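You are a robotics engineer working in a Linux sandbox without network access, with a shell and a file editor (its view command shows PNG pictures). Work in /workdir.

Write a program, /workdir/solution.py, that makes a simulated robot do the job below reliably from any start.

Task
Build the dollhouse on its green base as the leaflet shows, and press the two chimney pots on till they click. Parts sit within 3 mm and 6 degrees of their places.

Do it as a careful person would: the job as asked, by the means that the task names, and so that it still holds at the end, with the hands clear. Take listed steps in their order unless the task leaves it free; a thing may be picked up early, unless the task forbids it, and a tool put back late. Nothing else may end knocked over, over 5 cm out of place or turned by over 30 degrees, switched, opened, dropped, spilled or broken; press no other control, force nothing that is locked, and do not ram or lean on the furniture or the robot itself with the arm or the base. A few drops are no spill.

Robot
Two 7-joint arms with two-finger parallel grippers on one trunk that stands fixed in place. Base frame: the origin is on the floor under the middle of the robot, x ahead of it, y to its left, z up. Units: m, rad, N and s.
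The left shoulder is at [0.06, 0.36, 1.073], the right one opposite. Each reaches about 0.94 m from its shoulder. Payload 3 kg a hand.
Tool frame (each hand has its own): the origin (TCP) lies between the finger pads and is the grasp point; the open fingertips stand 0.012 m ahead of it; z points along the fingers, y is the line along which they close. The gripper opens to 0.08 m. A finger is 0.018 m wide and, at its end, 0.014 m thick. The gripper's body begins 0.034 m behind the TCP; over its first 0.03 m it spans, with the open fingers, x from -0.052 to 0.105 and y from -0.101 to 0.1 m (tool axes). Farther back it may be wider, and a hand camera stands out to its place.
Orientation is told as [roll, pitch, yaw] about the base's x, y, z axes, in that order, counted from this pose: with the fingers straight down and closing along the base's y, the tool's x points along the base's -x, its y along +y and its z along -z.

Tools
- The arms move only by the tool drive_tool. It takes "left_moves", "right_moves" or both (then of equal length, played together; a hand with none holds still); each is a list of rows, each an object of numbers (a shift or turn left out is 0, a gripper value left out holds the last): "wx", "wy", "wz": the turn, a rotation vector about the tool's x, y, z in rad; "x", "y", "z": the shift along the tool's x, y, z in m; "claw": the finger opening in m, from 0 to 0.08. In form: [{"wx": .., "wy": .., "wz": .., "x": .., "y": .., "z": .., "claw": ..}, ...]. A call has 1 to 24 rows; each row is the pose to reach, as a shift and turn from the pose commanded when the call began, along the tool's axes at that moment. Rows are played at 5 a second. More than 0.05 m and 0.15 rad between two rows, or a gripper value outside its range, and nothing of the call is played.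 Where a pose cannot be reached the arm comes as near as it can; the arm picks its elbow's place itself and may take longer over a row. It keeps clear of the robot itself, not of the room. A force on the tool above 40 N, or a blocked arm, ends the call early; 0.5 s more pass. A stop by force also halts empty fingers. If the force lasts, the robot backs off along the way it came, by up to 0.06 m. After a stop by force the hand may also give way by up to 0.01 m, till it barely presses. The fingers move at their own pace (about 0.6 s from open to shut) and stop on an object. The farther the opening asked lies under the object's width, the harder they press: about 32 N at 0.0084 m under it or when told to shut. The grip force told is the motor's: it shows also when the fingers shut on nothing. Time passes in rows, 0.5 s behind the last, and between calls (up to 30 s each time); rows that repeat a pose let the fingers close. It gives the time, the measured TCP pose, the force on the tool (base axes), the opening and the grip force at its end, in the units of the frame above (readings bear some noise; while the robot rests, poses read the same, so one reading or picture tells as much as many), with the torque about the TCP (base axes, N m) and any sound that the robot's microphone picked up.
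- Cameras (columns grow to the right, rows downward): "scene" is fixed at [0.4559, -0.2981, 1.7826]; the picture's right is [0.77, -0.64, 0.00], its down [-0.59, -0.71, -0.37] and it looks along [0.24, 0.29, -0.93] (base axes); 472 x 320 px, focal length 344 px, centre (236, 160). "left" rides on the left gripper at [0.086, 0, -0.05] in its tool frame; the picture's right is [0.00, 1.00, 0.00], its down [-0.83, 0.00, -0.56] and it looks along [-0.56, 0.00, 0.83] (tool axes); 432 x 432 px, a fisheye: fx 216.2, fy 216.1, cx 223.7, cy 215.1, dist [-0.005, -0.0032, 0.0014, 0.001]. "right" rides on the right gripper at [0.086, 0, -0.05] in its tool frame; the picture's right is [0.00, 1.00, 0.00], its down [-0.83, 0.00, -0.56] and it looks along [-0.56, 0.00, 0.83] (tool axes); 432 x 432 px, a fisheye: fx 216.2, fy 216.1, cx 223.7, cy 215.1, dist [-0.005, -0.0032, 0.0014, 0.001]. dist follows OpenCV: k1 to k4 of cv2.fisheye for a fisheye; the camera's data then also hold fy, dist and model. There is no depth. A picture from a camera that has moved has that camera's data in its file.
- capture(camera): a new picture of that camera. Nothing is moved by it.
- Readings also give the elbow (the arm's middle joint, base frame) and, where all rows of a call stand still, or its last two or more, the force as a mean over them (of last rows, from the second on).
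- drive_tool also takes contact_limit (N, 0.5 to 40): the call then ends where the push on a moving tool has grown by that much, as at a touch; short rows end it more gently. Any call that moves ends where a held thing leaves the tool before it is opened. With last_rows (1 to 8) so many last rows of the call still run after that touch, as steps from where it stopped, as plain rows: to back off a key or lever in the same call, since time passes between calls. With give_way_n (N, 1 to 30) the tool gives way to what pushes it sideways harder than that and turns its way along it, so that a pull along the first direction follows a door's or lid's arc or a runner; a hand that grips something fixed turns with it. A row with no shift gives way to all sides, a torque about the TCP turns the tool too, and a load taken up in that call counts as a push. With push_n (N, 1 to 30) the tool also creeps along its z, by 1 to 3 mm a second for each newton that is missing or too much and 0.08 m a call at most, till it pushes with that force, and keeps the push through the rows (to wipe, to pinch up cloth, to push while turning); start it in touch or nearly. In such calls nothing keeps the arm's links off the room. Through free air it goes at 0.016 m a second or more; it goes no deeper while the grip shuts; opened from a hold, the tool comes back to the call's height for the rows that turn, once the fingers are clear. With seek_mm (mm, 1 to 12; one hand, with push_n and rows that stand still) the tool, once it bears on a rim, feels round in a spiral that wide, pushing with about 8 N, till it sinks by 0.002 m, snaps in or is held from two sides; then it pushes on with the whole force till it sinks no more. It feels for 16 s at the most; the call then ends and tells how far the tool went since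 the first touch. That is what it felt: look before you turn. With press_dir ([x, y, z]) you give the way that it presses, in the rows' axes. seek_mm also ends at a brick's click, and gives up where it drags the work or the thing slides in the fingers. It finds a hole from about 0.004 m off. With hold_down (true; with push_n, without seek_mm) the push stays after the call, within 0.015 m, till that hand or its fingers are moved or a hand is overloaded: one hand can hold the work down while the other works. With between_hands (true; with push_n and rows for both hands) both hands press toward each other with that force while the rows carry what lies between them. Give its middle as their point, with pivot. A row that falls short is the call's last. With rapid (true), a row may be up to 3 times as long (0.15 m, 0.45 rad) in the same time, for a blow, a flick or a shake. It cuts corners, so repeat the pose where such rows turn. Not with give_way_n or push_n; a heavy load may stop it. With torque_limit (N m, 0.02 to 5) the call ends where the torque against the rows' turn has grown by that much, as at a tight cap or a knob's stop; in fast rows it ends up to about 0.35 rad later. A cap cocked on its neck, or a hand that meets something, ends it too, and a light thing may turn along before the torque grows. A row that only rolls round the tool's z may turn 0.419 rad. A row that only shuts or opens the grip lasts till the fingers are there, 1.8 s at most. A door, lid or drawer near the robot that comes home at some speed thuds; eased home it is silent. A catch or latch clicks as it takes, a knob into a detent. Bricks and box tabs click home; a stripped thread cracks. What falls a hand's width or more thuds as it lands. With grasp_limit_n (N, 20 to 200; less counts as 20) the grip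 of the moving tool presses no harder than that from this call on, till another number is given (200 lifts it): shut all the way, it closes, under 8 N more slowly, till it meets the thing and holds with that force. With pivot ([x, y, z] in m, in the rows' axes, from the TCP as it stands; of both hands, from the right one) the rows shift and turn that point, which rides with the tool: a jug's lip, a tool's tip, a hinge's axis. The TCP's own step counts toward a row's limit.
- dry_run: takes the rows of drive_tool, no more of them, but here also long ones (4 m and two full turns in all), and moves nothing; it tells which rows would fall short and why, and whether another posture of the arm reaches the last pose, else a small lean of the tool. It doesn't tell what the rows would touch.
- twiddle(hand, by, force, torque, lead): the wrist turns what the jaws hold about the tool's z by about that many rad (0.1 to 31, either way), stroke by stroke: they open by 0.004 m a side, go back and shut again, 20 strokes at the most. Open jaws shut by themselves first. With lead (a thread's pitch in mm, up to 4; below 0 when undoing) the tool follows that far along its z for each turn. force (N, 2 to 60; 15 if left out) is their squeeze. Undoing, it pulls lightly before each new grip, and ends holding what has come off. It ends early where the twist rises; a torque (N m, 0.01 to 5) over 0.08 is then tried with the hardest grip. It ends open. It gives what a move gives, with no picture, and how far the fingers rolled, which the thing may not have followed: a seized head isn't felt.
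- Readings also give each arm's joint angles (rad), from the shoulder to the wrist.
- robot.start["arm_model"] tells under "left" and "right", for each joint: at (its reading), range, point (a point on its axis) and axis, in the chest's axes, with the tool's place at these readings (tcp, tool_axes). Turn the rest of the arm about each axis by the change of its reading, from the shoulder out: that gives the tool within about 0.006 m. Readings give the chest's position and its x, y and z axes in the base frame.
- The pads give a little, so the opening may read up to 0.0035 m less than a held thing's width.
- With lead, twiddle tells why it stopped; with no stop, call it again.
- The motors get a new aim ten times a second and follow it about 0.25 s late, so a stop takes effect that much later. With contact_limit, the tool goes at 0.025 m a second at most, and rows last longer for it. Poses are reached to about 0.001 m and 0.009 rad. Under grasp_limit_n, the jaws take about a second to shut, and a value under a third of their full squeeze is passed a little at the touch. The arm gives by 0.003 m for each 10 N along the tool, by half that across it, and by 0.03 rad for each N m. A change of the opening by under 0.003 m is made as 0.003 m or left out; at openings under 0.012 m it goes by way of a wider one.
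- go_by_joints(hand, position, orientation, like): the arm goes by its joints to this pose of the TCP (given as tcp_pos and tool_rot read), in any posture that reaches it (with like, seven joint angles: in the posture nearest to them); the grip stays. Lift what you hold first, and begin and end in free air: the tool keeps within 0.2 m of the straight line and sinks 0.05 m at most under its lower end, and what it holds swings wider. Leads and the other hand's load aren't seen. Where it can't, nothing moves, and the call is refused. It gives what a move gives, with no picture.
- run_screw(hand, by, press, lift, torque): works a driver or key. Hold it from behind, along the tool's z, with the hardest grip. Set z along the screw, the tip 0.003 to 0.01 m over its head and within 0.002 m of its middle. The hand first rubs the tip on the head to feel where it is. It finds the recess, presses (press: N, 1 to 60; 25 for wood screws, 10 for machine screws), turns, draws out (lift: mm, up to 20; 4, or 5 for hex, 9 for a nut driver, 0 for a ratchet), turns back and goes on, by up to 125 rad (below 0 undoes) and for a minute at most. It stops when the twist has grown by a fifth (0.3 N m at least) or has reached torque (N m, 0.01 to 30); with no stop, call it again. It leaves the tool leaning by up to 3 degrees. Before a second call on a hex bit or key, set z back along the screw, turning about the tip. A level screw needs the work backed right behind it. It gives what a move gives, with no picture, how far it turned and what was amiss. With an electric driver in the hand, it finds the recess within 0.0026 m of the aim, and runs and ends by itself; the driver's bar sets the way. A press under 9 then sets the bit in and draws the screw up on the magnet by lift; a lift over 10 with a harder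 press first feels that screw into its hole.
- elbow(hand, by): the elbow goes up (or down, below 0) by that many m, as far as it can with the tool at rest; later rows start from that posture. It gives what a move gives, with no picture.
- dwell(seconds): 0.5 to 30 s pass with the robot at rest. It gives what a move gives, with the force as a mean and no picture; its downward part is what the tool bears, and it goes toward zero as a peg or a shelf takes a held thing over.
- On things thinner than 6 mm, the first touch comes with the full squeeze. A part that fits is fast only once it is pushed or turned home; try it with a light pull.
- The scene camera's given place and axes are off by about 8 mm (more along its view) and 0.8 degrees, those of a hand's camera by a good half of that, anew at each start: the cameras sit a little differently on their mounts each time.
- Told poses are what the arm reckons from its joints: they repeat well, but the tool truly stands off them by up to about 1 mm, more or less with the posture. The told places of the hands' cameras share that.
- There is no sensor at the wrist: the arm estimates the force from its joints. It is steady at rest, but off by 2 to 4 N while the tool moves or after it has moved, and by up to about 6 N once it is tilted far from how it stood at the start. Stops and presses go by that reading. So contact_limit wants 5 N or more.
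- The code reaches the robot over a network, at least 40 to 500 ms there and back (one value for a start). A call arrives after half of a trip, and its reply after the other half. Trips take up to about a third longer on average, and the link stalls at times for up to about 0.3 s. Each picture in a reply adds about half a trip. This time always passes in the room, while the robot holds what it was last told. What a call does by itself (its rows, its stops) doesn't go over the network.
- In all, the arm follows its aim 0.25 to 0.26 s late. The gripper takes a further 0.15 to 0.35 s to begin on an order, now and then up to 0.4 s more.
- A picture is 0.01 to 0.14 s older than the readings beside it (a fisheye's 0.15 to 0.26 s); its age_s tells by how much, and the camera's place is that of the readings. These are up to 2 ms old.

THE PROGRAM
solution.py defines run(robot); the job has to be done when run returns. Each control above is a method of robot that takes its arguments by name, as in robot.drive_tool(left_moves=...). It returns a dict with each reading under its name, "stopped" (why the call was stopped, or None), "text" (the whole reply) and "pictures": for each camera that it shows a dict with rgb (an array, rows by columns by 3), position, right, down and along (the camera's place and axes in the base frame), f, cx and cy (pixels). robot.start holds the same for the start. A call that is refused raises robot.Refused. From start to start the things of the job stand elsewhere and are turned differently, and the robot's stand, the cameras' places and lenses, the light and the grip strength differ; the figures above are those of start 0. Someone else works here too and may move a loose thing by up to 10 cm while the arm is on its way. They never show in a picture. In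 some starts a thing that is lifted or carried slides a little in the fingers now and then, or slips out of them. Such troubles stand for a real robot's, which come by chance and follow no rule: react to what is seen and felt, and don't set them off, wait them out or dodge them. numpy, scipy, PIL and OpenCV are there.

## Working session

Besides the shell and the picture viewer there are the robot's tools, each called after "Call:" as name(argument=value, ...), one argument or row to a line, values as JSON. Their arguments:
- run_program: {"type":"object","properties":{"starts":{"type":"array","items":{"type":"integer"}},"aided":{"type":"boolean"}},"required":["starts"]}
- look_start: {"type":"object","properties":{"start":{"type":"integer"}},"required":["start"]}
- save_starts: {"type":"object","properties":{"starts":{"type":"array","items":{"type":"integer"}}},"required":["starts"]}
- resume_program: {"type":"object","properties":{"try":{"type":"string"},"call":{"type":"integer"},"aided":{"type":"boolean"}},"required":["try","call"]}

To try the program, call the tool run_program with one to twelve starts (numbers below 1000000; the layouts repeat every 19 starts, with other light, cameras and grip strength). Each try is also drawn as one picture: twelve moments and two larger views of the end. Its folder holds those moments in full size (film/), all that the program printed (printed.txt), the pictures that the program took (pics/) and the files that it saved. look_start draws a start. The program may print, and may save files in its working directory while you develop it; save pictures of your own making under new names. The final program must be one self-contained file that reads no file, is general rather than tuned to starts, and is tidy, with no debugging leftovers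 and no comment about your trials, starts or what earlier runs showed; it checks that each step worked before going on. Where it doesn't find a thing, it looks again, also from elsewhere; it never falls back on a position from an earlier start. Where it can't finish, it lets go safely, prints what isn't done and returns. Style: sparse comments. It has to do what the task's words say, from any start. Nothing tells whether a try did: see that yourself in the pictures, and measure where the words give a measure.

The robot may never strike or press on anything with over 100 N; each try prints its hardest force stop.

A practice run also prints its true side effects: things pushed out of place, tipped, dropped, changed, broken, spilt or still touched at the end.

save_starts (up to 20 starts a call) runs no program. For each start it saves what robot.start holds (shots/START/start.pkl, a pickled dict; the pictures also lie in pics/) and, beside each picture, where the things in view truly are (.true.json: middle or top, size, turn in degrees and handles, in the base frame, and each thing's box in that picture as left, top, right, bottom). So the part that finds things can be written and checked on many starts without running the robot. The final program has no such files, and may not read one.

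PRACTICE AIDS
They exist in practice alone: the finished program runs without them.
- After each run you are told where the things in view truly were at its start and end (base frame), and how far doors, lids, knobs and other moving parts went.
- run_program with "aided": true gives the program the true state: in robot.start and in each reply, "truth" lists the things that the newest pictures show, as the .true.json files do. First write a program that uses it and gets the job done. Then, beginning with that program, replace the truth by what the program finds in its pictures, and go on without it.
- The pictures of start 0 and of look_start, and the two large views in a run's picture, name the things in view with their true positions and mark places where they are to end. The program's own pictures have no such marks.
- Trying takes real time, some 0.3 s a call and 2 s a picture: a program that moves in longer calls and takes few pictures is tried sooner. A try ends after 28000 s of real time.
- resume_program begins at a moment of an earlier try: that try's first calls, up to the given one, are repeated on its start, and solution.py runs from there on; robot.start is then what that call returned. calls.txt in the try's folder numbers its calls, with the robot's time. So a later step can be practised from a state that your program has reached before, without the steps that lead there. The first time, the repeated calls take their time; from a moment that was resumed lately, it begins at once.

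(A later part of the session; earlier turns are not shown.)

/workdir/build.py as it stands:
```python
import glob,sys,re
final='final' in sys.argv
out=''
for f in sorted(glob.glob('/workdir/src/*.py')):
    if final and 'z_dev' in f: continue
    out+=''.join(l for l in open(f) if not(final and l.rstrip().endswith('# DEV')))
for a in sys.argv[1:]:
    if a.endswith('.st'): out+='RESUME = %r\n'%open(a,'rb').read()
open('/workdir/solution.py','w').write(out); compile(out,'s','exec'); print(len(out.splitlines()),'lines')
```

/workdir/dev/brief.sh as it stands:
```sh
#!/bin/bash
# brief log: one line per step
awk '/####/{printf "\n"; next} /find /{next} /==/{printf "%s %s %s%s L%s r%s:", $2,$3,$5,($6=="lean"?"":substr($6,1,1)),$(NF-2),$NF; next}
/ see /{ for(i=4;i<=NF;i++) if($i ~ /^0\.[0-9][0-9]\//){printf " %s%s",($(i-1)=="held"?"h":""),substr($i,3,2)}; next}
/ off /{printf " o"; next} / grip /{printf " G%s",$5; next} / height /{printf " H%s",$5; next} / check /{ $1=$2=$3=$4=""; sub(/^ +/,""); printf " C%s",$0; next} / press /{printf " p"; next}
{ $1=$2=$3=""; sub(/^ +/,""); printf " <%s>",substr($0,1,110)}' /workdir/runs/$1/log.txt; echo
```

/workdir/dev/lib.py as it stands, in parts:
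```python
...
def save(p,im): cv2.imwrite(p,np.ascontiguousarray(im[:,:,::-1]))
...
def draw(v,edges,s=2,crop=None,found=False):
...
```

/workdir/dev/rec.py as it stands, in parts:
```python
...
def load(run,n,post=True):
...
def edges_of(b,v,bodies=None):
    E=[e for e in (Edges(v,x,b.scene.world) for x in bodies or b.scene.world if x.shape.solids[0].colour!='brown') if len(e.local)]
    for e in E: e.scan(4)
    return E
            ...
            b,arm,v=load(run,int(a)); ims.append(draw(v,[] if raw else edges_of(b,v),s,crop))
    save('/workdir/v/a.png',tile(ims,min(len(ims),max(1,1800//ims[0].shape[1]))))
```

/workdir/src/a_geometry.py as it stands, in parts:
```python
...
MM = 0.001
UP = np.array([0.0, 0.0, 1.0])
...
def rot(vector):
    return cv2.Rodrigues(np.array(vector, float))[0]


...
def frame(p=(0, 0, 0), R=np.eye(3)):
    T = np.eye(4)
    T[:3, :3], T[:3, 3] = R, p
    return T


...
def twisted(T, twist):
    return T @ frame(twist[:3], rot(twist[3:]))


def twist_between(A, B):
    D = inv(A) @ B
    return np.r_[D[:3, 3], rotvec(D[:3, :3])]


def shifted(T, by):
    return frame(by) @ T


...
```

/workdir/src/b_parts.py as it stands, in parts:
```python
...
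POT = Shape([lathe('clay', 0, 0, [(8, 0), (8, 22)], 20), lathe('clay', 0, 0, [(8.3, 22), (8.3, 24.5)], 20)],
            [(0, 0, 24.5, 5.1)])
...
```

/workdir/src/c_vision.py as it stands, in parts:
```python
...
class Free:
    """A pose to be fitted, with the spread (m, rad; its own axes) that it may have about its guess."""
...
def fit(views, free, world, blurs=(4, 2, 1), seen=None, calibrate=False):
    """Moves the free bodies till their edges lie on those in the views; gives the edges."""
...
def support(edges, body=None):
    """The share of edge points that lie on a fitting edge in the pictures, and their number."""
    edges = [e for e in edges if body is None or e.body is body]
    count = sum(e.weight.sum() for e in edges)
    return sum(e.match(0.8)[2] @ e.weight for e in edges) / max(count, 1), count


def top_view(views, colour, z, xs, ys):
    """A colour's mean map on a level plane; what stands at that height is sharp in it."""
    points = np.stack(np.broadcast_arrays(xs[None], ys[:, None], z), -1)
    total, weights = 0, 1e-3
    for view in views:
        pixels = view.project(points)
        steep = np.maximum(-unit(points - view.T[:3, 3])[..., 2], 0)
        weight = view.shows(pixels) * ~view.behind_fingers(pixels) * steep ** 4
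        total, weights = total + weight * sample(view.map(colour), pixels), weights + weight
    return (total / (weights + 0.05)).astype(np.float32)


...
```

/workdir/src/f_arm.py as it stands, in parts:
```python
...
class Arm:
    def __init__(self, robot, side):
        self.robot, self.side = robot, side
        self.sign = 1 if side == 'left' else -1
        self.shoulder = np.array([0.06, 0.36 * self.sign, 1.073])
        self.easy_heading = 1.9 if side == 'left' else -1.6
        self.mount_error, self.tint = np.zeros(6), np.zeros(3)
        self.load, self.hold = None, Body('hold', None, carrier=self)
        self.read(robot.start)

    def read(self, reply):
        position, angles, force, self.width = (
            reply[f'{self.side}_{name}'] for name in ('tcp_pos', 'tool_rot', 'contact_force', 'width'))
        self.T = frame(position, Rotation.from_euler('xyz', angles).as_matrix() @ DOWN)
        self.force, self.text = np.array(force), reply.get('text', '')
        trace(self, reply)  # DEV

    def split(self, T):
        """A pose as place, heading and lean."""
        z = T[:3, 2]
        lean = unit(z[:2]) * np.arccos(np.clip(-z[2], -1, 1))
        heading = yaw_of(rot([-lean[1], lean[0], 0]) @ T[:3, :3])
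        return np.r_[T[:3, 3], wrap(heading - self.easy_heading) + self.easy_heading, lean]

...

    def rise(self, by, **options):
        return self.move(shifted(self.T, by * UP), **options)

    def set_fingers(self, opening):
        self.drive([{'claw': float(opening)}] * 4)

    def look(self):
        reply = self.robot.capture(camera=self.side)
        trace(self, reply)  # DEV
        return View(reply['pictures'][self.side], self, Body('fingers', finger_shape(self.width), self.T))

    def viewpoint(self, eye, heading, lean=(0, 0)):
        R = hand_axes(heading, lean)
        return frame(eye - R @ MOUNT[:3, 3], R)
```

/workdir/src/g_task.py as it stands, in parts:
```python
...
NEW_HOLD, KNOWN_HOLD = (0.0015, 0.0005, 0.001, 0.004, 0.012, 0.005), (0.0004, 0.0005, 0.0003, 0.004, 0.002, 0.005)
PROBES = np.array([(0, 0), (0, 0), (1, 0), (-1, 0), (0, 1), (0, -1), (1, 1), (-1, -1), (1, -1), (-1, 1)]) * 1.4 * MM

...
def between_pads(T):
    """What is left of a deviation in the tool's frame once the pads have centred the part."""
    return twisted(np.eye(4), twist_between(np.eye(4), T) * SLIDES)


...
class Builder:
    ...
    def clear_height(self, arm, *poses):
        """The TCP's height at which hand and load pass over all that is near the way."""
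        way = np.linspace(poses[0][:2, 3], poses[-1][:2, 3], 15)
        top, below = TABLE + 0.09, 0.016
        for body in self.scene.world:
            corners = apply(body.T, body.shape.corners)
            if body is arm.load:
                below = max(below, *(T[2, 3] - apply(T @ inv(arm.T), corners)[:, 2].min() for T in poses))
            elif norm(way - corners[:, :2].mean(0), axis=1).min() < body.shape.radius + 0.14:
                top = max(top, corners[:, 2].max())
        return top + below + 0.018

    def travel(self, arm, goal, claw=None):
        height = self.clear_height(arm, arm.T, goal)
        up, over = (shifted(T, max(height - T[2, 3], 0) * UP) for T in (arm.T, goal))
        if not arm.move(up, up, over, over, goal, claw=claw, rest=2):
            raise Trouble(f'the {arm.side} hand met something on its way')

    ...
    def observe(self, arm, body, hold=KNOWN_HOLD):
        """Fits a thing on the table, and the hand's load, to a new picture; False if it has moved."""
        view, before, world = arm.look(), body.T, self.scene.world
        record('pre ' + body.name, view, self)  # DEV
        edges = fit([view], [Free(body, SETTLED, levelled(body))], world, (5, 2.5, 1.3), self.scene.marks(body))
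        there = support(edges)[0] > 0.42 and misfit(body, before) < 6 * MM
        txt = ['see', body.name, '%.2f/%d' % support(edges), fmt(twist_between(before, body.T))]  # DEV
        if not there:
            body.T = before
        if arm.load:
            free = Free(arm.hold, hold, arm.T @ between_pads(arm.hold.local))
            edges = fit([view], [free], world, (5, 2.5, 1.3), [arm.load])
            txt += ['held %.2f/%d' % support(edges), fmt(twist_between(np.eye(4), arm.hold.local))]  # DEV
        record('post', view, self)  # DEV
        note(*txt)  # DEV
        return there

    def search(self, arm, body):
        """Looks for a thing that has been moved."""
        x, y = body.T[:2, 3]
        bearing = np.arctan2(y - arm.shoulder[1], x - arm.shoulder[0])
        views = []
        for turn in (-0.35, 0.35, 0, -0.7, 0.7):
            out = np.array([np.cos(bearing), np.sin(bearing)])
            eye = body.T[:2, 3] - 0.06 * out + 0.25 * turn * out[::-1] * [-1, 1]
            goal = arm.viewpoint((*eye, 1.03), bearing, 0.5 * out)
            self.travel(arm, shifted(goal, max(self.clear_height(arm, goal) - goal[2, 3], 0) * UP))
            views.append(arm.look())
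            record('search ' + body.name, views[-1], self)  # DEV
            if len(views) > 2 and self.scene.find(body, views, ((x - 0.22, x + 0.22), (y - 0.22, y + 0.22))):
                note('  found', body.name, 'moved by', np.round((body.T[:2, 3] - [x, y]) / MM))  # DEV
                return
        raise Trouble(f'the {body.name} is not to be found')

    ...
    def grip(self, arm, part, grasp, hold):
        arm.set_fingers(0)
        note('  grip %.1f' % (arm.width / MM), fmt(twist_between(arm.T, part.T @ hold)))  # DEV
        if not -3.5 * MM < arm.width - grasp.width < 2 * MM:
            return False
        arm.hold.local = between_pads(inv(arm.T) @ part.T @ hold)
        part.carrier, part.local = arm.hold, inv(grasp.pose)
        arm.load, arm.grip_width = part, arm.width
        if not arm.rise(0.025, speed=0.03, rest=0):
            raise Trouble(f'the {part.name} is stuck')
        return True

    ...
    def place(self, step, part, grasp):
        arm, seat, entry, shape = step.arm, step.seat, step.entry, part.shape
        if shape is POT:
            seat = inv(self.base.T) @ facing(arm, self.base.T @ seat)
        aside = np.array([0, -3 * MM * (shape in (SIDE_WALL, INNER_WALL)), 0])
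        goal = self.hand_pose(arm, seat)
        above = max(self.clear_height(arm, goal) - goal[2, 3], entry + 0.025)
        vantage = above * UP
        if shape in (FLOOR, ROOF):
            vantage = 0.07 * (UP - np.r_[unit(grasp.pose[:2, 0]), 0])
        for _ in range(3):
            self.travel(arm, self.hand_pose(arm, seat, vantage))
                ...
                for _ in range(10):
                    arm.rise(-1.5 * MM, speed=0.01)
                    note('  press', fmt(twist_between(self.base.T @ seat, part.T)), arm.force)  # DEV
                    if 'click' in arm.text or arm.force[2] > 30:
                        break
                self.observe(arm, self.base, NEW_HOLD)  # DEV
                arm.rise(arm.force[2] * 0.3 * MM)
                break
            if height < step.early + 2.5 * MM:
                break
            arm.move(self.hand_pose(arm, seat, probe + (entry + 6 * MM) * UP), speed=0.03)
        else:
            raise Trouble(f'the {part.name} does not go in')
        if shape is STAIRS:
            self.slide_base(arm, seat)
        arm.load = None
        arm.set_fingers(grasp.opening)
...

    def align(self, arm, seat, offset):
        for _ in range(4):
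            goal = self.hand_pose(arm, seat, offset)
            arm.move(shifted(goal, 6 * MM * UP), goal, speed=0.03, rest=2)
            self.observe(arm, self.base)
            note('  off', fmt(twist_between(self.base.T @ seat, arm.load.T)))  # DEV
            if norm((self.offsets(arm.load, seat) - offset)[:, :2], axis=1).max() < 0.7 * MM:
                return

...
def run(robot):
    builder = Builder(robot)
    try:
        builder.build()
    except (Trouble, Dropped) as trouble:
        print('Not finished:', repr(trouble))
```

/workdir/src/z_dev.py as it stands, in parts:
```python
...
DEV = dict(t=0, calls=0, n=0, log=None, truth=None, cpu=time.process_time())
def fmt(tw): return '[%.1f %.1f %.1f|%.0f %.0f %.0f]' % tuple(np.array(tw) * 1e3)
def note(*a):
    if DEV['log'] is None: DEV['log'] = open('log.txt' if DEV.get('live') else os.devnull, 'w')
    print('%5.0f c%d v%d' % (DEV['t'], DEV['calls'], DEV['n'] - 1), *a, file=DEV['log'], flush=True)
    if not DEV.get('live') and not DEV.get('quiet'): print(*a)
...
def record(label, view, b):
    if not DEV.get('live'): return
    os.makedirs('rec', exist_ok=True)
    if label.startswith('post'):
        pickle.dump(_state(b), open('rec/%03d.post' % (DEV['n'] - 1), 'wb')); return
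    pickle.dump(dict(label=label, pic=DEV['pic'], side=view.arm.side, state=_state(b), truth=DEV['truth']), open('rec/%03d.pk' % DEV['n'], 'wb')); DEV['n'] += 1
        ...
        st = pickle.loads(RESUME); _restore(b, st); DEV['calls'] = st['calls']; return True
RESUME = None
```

View /workdir/runs/018_start99/film.png

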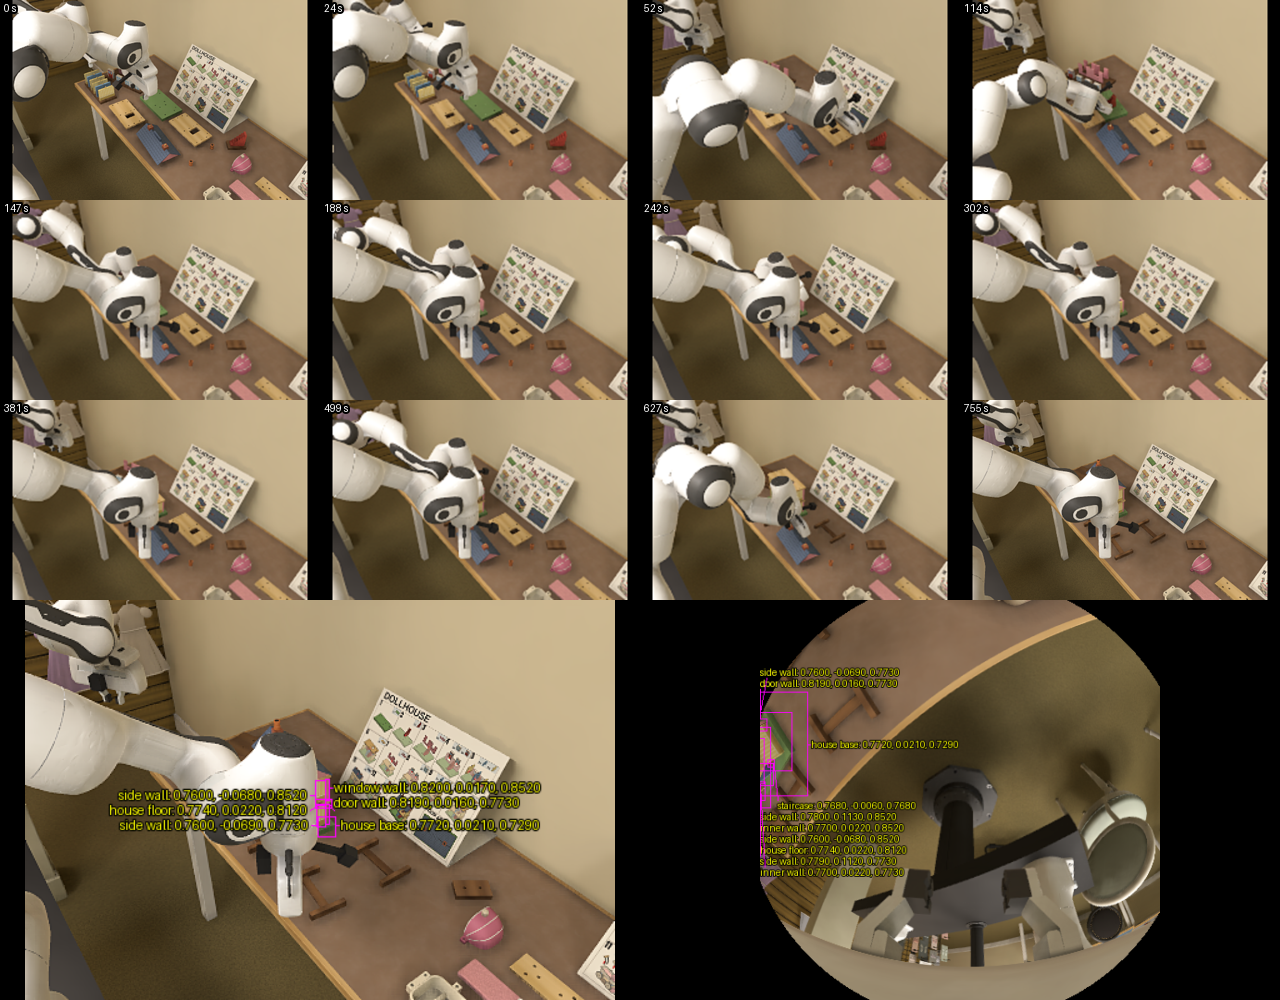

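```bash
cd /workdir && cd dev && cat > t1.py <<'E'
from rec import *
b,arm,v=load('017_start95',16,post=True)
print(fmt(twist_between(np.eye(4),arm.hold.local)))
res=[]; t=time.time()
for x in (-12,-6,0,6,12):
  for z in (-6,0,6,12,18):
    for a in (-0.3,0,0.3):
        arm.hold.local=twisted(np.eye(4),np.array([x*MM,0,z*MM,0,a,0]))
        e=fit([v],[Free(arm.hold,(0.006,0.0005,0.006,0.004,0.2,0.005))],b.scene.world,(8,4,2,1.3),[arm.load])
        res.append((round(support(e)[0],2),int(support(e)[1]),fmt(twist_between(np.eye(4),arm.hold.local)),(x,z,a),arm.hold.local))
print(time.time()-t)
res.sort(key=lambda r:-r[0])
for r in res[:10]: print(r[:4])
arm.hold.local=res[0][4]
save('/workdir/v/a.png',draw(v,edges_of(b,v,[arm.load]),3,(100,180,330,380)))
E
python t1.py; grep -n "" ../runs/017_start95/log.txt | tail -5 | cut -c1-200
```

```text
[0.3 0.4 1.5|-0 7 1]
3.61696195602417
(np.float64(0.74), 63, '[-7.3 0.8 14.0|1 -76 3]', (-12, 18, 0))
(np.float64(0.74), 63, '[-7.2 0.8 14.0|1 -76 3]', (-6, 12, 0))
(np.float64(0.74), 63, '[-7.3 0.8 14.0|1 -76 3]', (-6, 18, 0))
(np.float64(0.74), 63, '[-7.2 0.8 14.0|1 -76 3]', (0, 12, 0))
(np.float64(0.74), 64, '[-7.2 0.8 13.9|1 -76 3]', (6, 6, 0))
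(np.float64(0.74), 63, '[-7.2 0.8 13.9|1 -76 3]', (6, 12, 0))
(np.float64(0.74), 64, '[-7.1 0.8 13.9|1 -76 3]', (12, 0, 0))
(np.float64(0.72), 21, '[-12.0 0.7 -2.7|1 -387 3]', (-6, -6, -0.3))
(np.float64(0.72), 64, '[-7.2 0.9 13.9|1 -75 3]', (12, 6, 0))
(np.float64(0.65), 26, '[-11.7 0.7 -0.3|1 -346 3]', (-12, 0, -0.3))
15:   96 c31 v14 see stair holder 0.75/51 [0.6 -0.6 0.4|1 -0 -8]
16:  102 c34 v15 see stair holder 0.81/63 [0.7 0.0 -0.5|-3 1 9]
17:  105 c35 v15   grip 25.8 [-1.5 -0.1 1.8|7 -7 -4]
18:  111 c38 v16 see base 0.87/156 [0.9 -0.2 0.0|-0 1 1] held 0.41/54 [0.3 0.4 1.5|-0 7 1]
19:  118 c40 v16   STOP stopped in row 16 (right hand): touch [ 2.6 -1.   1.6]
```

View /workdir/v/a.png

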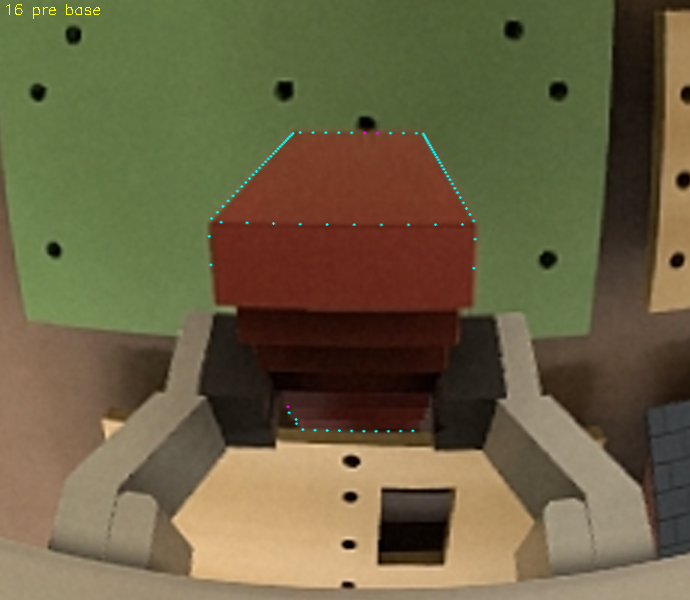

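```bash
cd /workdir && python - <<'E'
p='src/c_vision.py'; s=open(p).read()
s=s.replace('''def top_view(''','''def merit(edges):
    share, count = support(edges)
    return (share - 0.35) * count


def best_fit(views, free, seeds, world, blurs, seen=None):
    """Fits a pose from several beginnings and keeps the best."""
    results = []
    for T in seeds:
        free.body.T = free.guess = T
        edges = fit(views, [free], world, blurs, seen)
        results.append((merit(edges), free.body.T, edges))
    _, free.body.T, edges = max(results, key=lambda r: r[0])
    return edges


def top_view(''')
open(p,'w').write(s)
p='src/g_task.py'; s=open(p).read()
a=s.index("        if arm.load:\n            free = Free(arm.hold"); b=s.index("        record('post', view, self)")
s=s[:a]+'''        if arm.load:
            txt += self.fit_load(arm, view, hold)
'''+s[b:]
s=s.replace('''    def search(self, arm, body):''','''    def fit_load(self, arm, view, spread):
        """Follows the load in the fingers, also where it has slid down or swung."""
        hold, world = arm.hold, self.scene.world
        known = arm.T @ between_pads(hold.local)
        edges = fit([view], [Free(hold, spread, known)], world, (5, 2.5, 1.3), [arm.load])
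        txt = ['held %.2f/%d' % support(edges), fmt(twist_between(np.eye(4), arm.hold.local))]  # DEV
        if spread is NEW_HOLD or merit(edges) < 0.8 * arm.load_merit:
            steady, first = hold.T, merit(edges)
            seeds = [shifted(known, -down * UP) @ frame(R=rot((0, swing, 0)))
                     for down in np.arange(0, 0.026, 0.006) for swing in (-0.5, -0.25, 0, 0.25, 0.5)]
            slid = best_fit([view], Free(hold, SLID_HOLD), seeds, world, (8, 4, 2, 1.3), [arm.load])
            if merit(slid) > 1.15 * first + 1 and support(slid)[0] > 0.5:
                edges = slid
                txt += ['SLID %.2f/%d' % support(edges), fmt(twist_between(np.eye(4), arm.hold.local))]  # DEV
            else:
                hold.T = steady
        arm.load_merit = merit(edges)
        return txt  # DEV

    def search(self, arm, body):''')
s=s.replace("PROBES = ","SLID_HOLD = (0.006, 0.0005, 0.006, 0.004, 0.2, 0.005)\nPROBES = ")
s=s.replace("return top + below + 0.018","return top + below + (0.035 if arm.load else 0.018)")
a=s.index("            if shape is POT:\n                for _ in range(10)"); b=s.index("            if height < step.early + 2.5")
s=s[:a]+'''            if shape is POT and height < 6 * MM:
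                self.press(arm)
                break
'''+s[b:]
s=s.replace('''    def align(self''','''    def press(self, arm):
        """Pushes straight down, harder step by step, and eases off again; True at a click."""
        depth, clicked = 0, False
        while not clicked and arm.force[2] < 32 and depth < 0.03:
            arm.rise(-3 * MM, speed=0.01)
            depth, clicked = depth + 3 * MM, arm.heard_click()
            note('  press', clicked, arm.force)  # DEV
        arm.rise(max(depth - 3 * MM, 0), speed=0.03)
        note('  eased', arm.force)  # DEV
        return clicked

    def align(self''')
s=s.replace('''    except (Trouble, Dropped) as trouble:
''','''    except (Trouble, Dropped) as trouble:
        after_drop(builder, trouble)  # DEV
''')
open(p,'w').write(s)
p='src/f_arm.py'; s=open(p).read()
s=s.replace('''    def rise(self''','''    def heard_click(self):
        return any(line.startswith('heard') and ('snap' in line or 'click' in line) for line in self.text.splitlines())

    def rise(self''')
s=s.replace("self.load, self.hold = None, Body","self.load_merit = 0\n        self.load, self.hold = None, Body")
open(p,'w').write(s)
p='src/z_dev.py'; s=open(p).read()
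s=s.replace("RESUME = None","""def after_drop(b, trouble):
    note('END', repr(trouble))
    if not isinstance(trouble, Dropped): return
    arm = b.left if b.left.load else b.right; part = arm.load; arm.load = None
    note('DROP', part.name, 'hand', arm.T[:3, 3].round(3), 'picked at', DEV.get('picked'))
    b.scene.world.remove(part); x, y = arm.T[:2, 3]
    arm.set_fingers(0.08)
    for dx, dy in ((0, 0), (0, 0.1), (0, -0.1), (-0.1, 0)):
        g = arm.viewpoint((min(x + dx, 0.82), y + dy, 1.03), 0, (0.45, 0))
        b.travel(arm, shifted(g, max(b.clear_height(arm, g) - g[2, 3], 0) * UP)); record('drop', arm.look(), b)
    note('TRUTH', [(t['name'], t['centre'], t.get('size')) for t in DEV['truth'] or [] if part.name.split()[-1][:5] in t['name']][:4])
RESUME = None""")
open(p,'w').write(s)
p='src/g_task.py'; s=open(p).read()
s=s.replace("        arm.load, arm.grip_width = part, arm.width\n","        arm.load, arm.grip_width = part, arm.width\n        DEV['picked'] = arm.T[:3, 3].round(3)  # DEV\n")
open(p,'w').write(s)
p='dev/brief.sh'; s=open(p).read()
s=s.replace('printf " %s%s",($(i-1)=="held"?"h":""),substr($i,3,2)};','printf " %s%s",($(i-1)=="held"?"h":($(i-1)=="SLID"?"SLID":"")),substr($i,3,2); if($(i-1)=="SLID") printf "%s %s %s %s %s", $(i+1),$(i+2),$(i+3),$(i+4),$(i+5)};')
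open(p,'w').write(s)
E
cat > dev/odd.sh <<'E'
#!/bin/bash
# only the unusual lines of each run
for d in /workdir/runs/$1_start*; do echo "== $(basename $d) steps $(grep -c '####' $d/log.txt)"; grep -E "SLID|STOP|END|DROP|TRUTH|found|TEXT|NOTE" $d/log.txt | grep -v "heard: snap" | sed -E 's/ see [a-z ]+ [0-9.]+\/[0-9]+ \[[^]]*\]//; s/stopped in //' | cut -c1-${2:-170} | head -${3:-12}; done
E
chmod +x dev/odd.sh; python build.py; cd dev; cat > t1.py <<'E'
from rec import *
lib.DEV['quiet']=True
import glob
for run in ('017_start95','017_start99','017_start111'):
  t=time.time(); n=0
  for f in sorted(glob.glob('/workdir/runs/%s/rec/*.pk'%run)):
    k=int(f[-6:-3]); 
    if k<14: continue
    b,arm,v=load(run,k)
    if not arm.load: continue
    n+=1; txt=b.fit_load(arm,v,NEW_HOLD)
    if len(txt)>2: print(run,k,arm.load.name,*txt)
  print(run,n,time.time()-t)
E
python t1.py
```

```text
1245 lines
017_start95 16 staircase held 0.41/55 [0.6 0.5 1.4|-0 8 1] SLID 0.74/63 [-7.2 0.8 14.0|1 -76 2]
017_start95 1 1.9040637016296387
017_start99 71 173.56714725494385
017_start111 70 167.72928047180176
```

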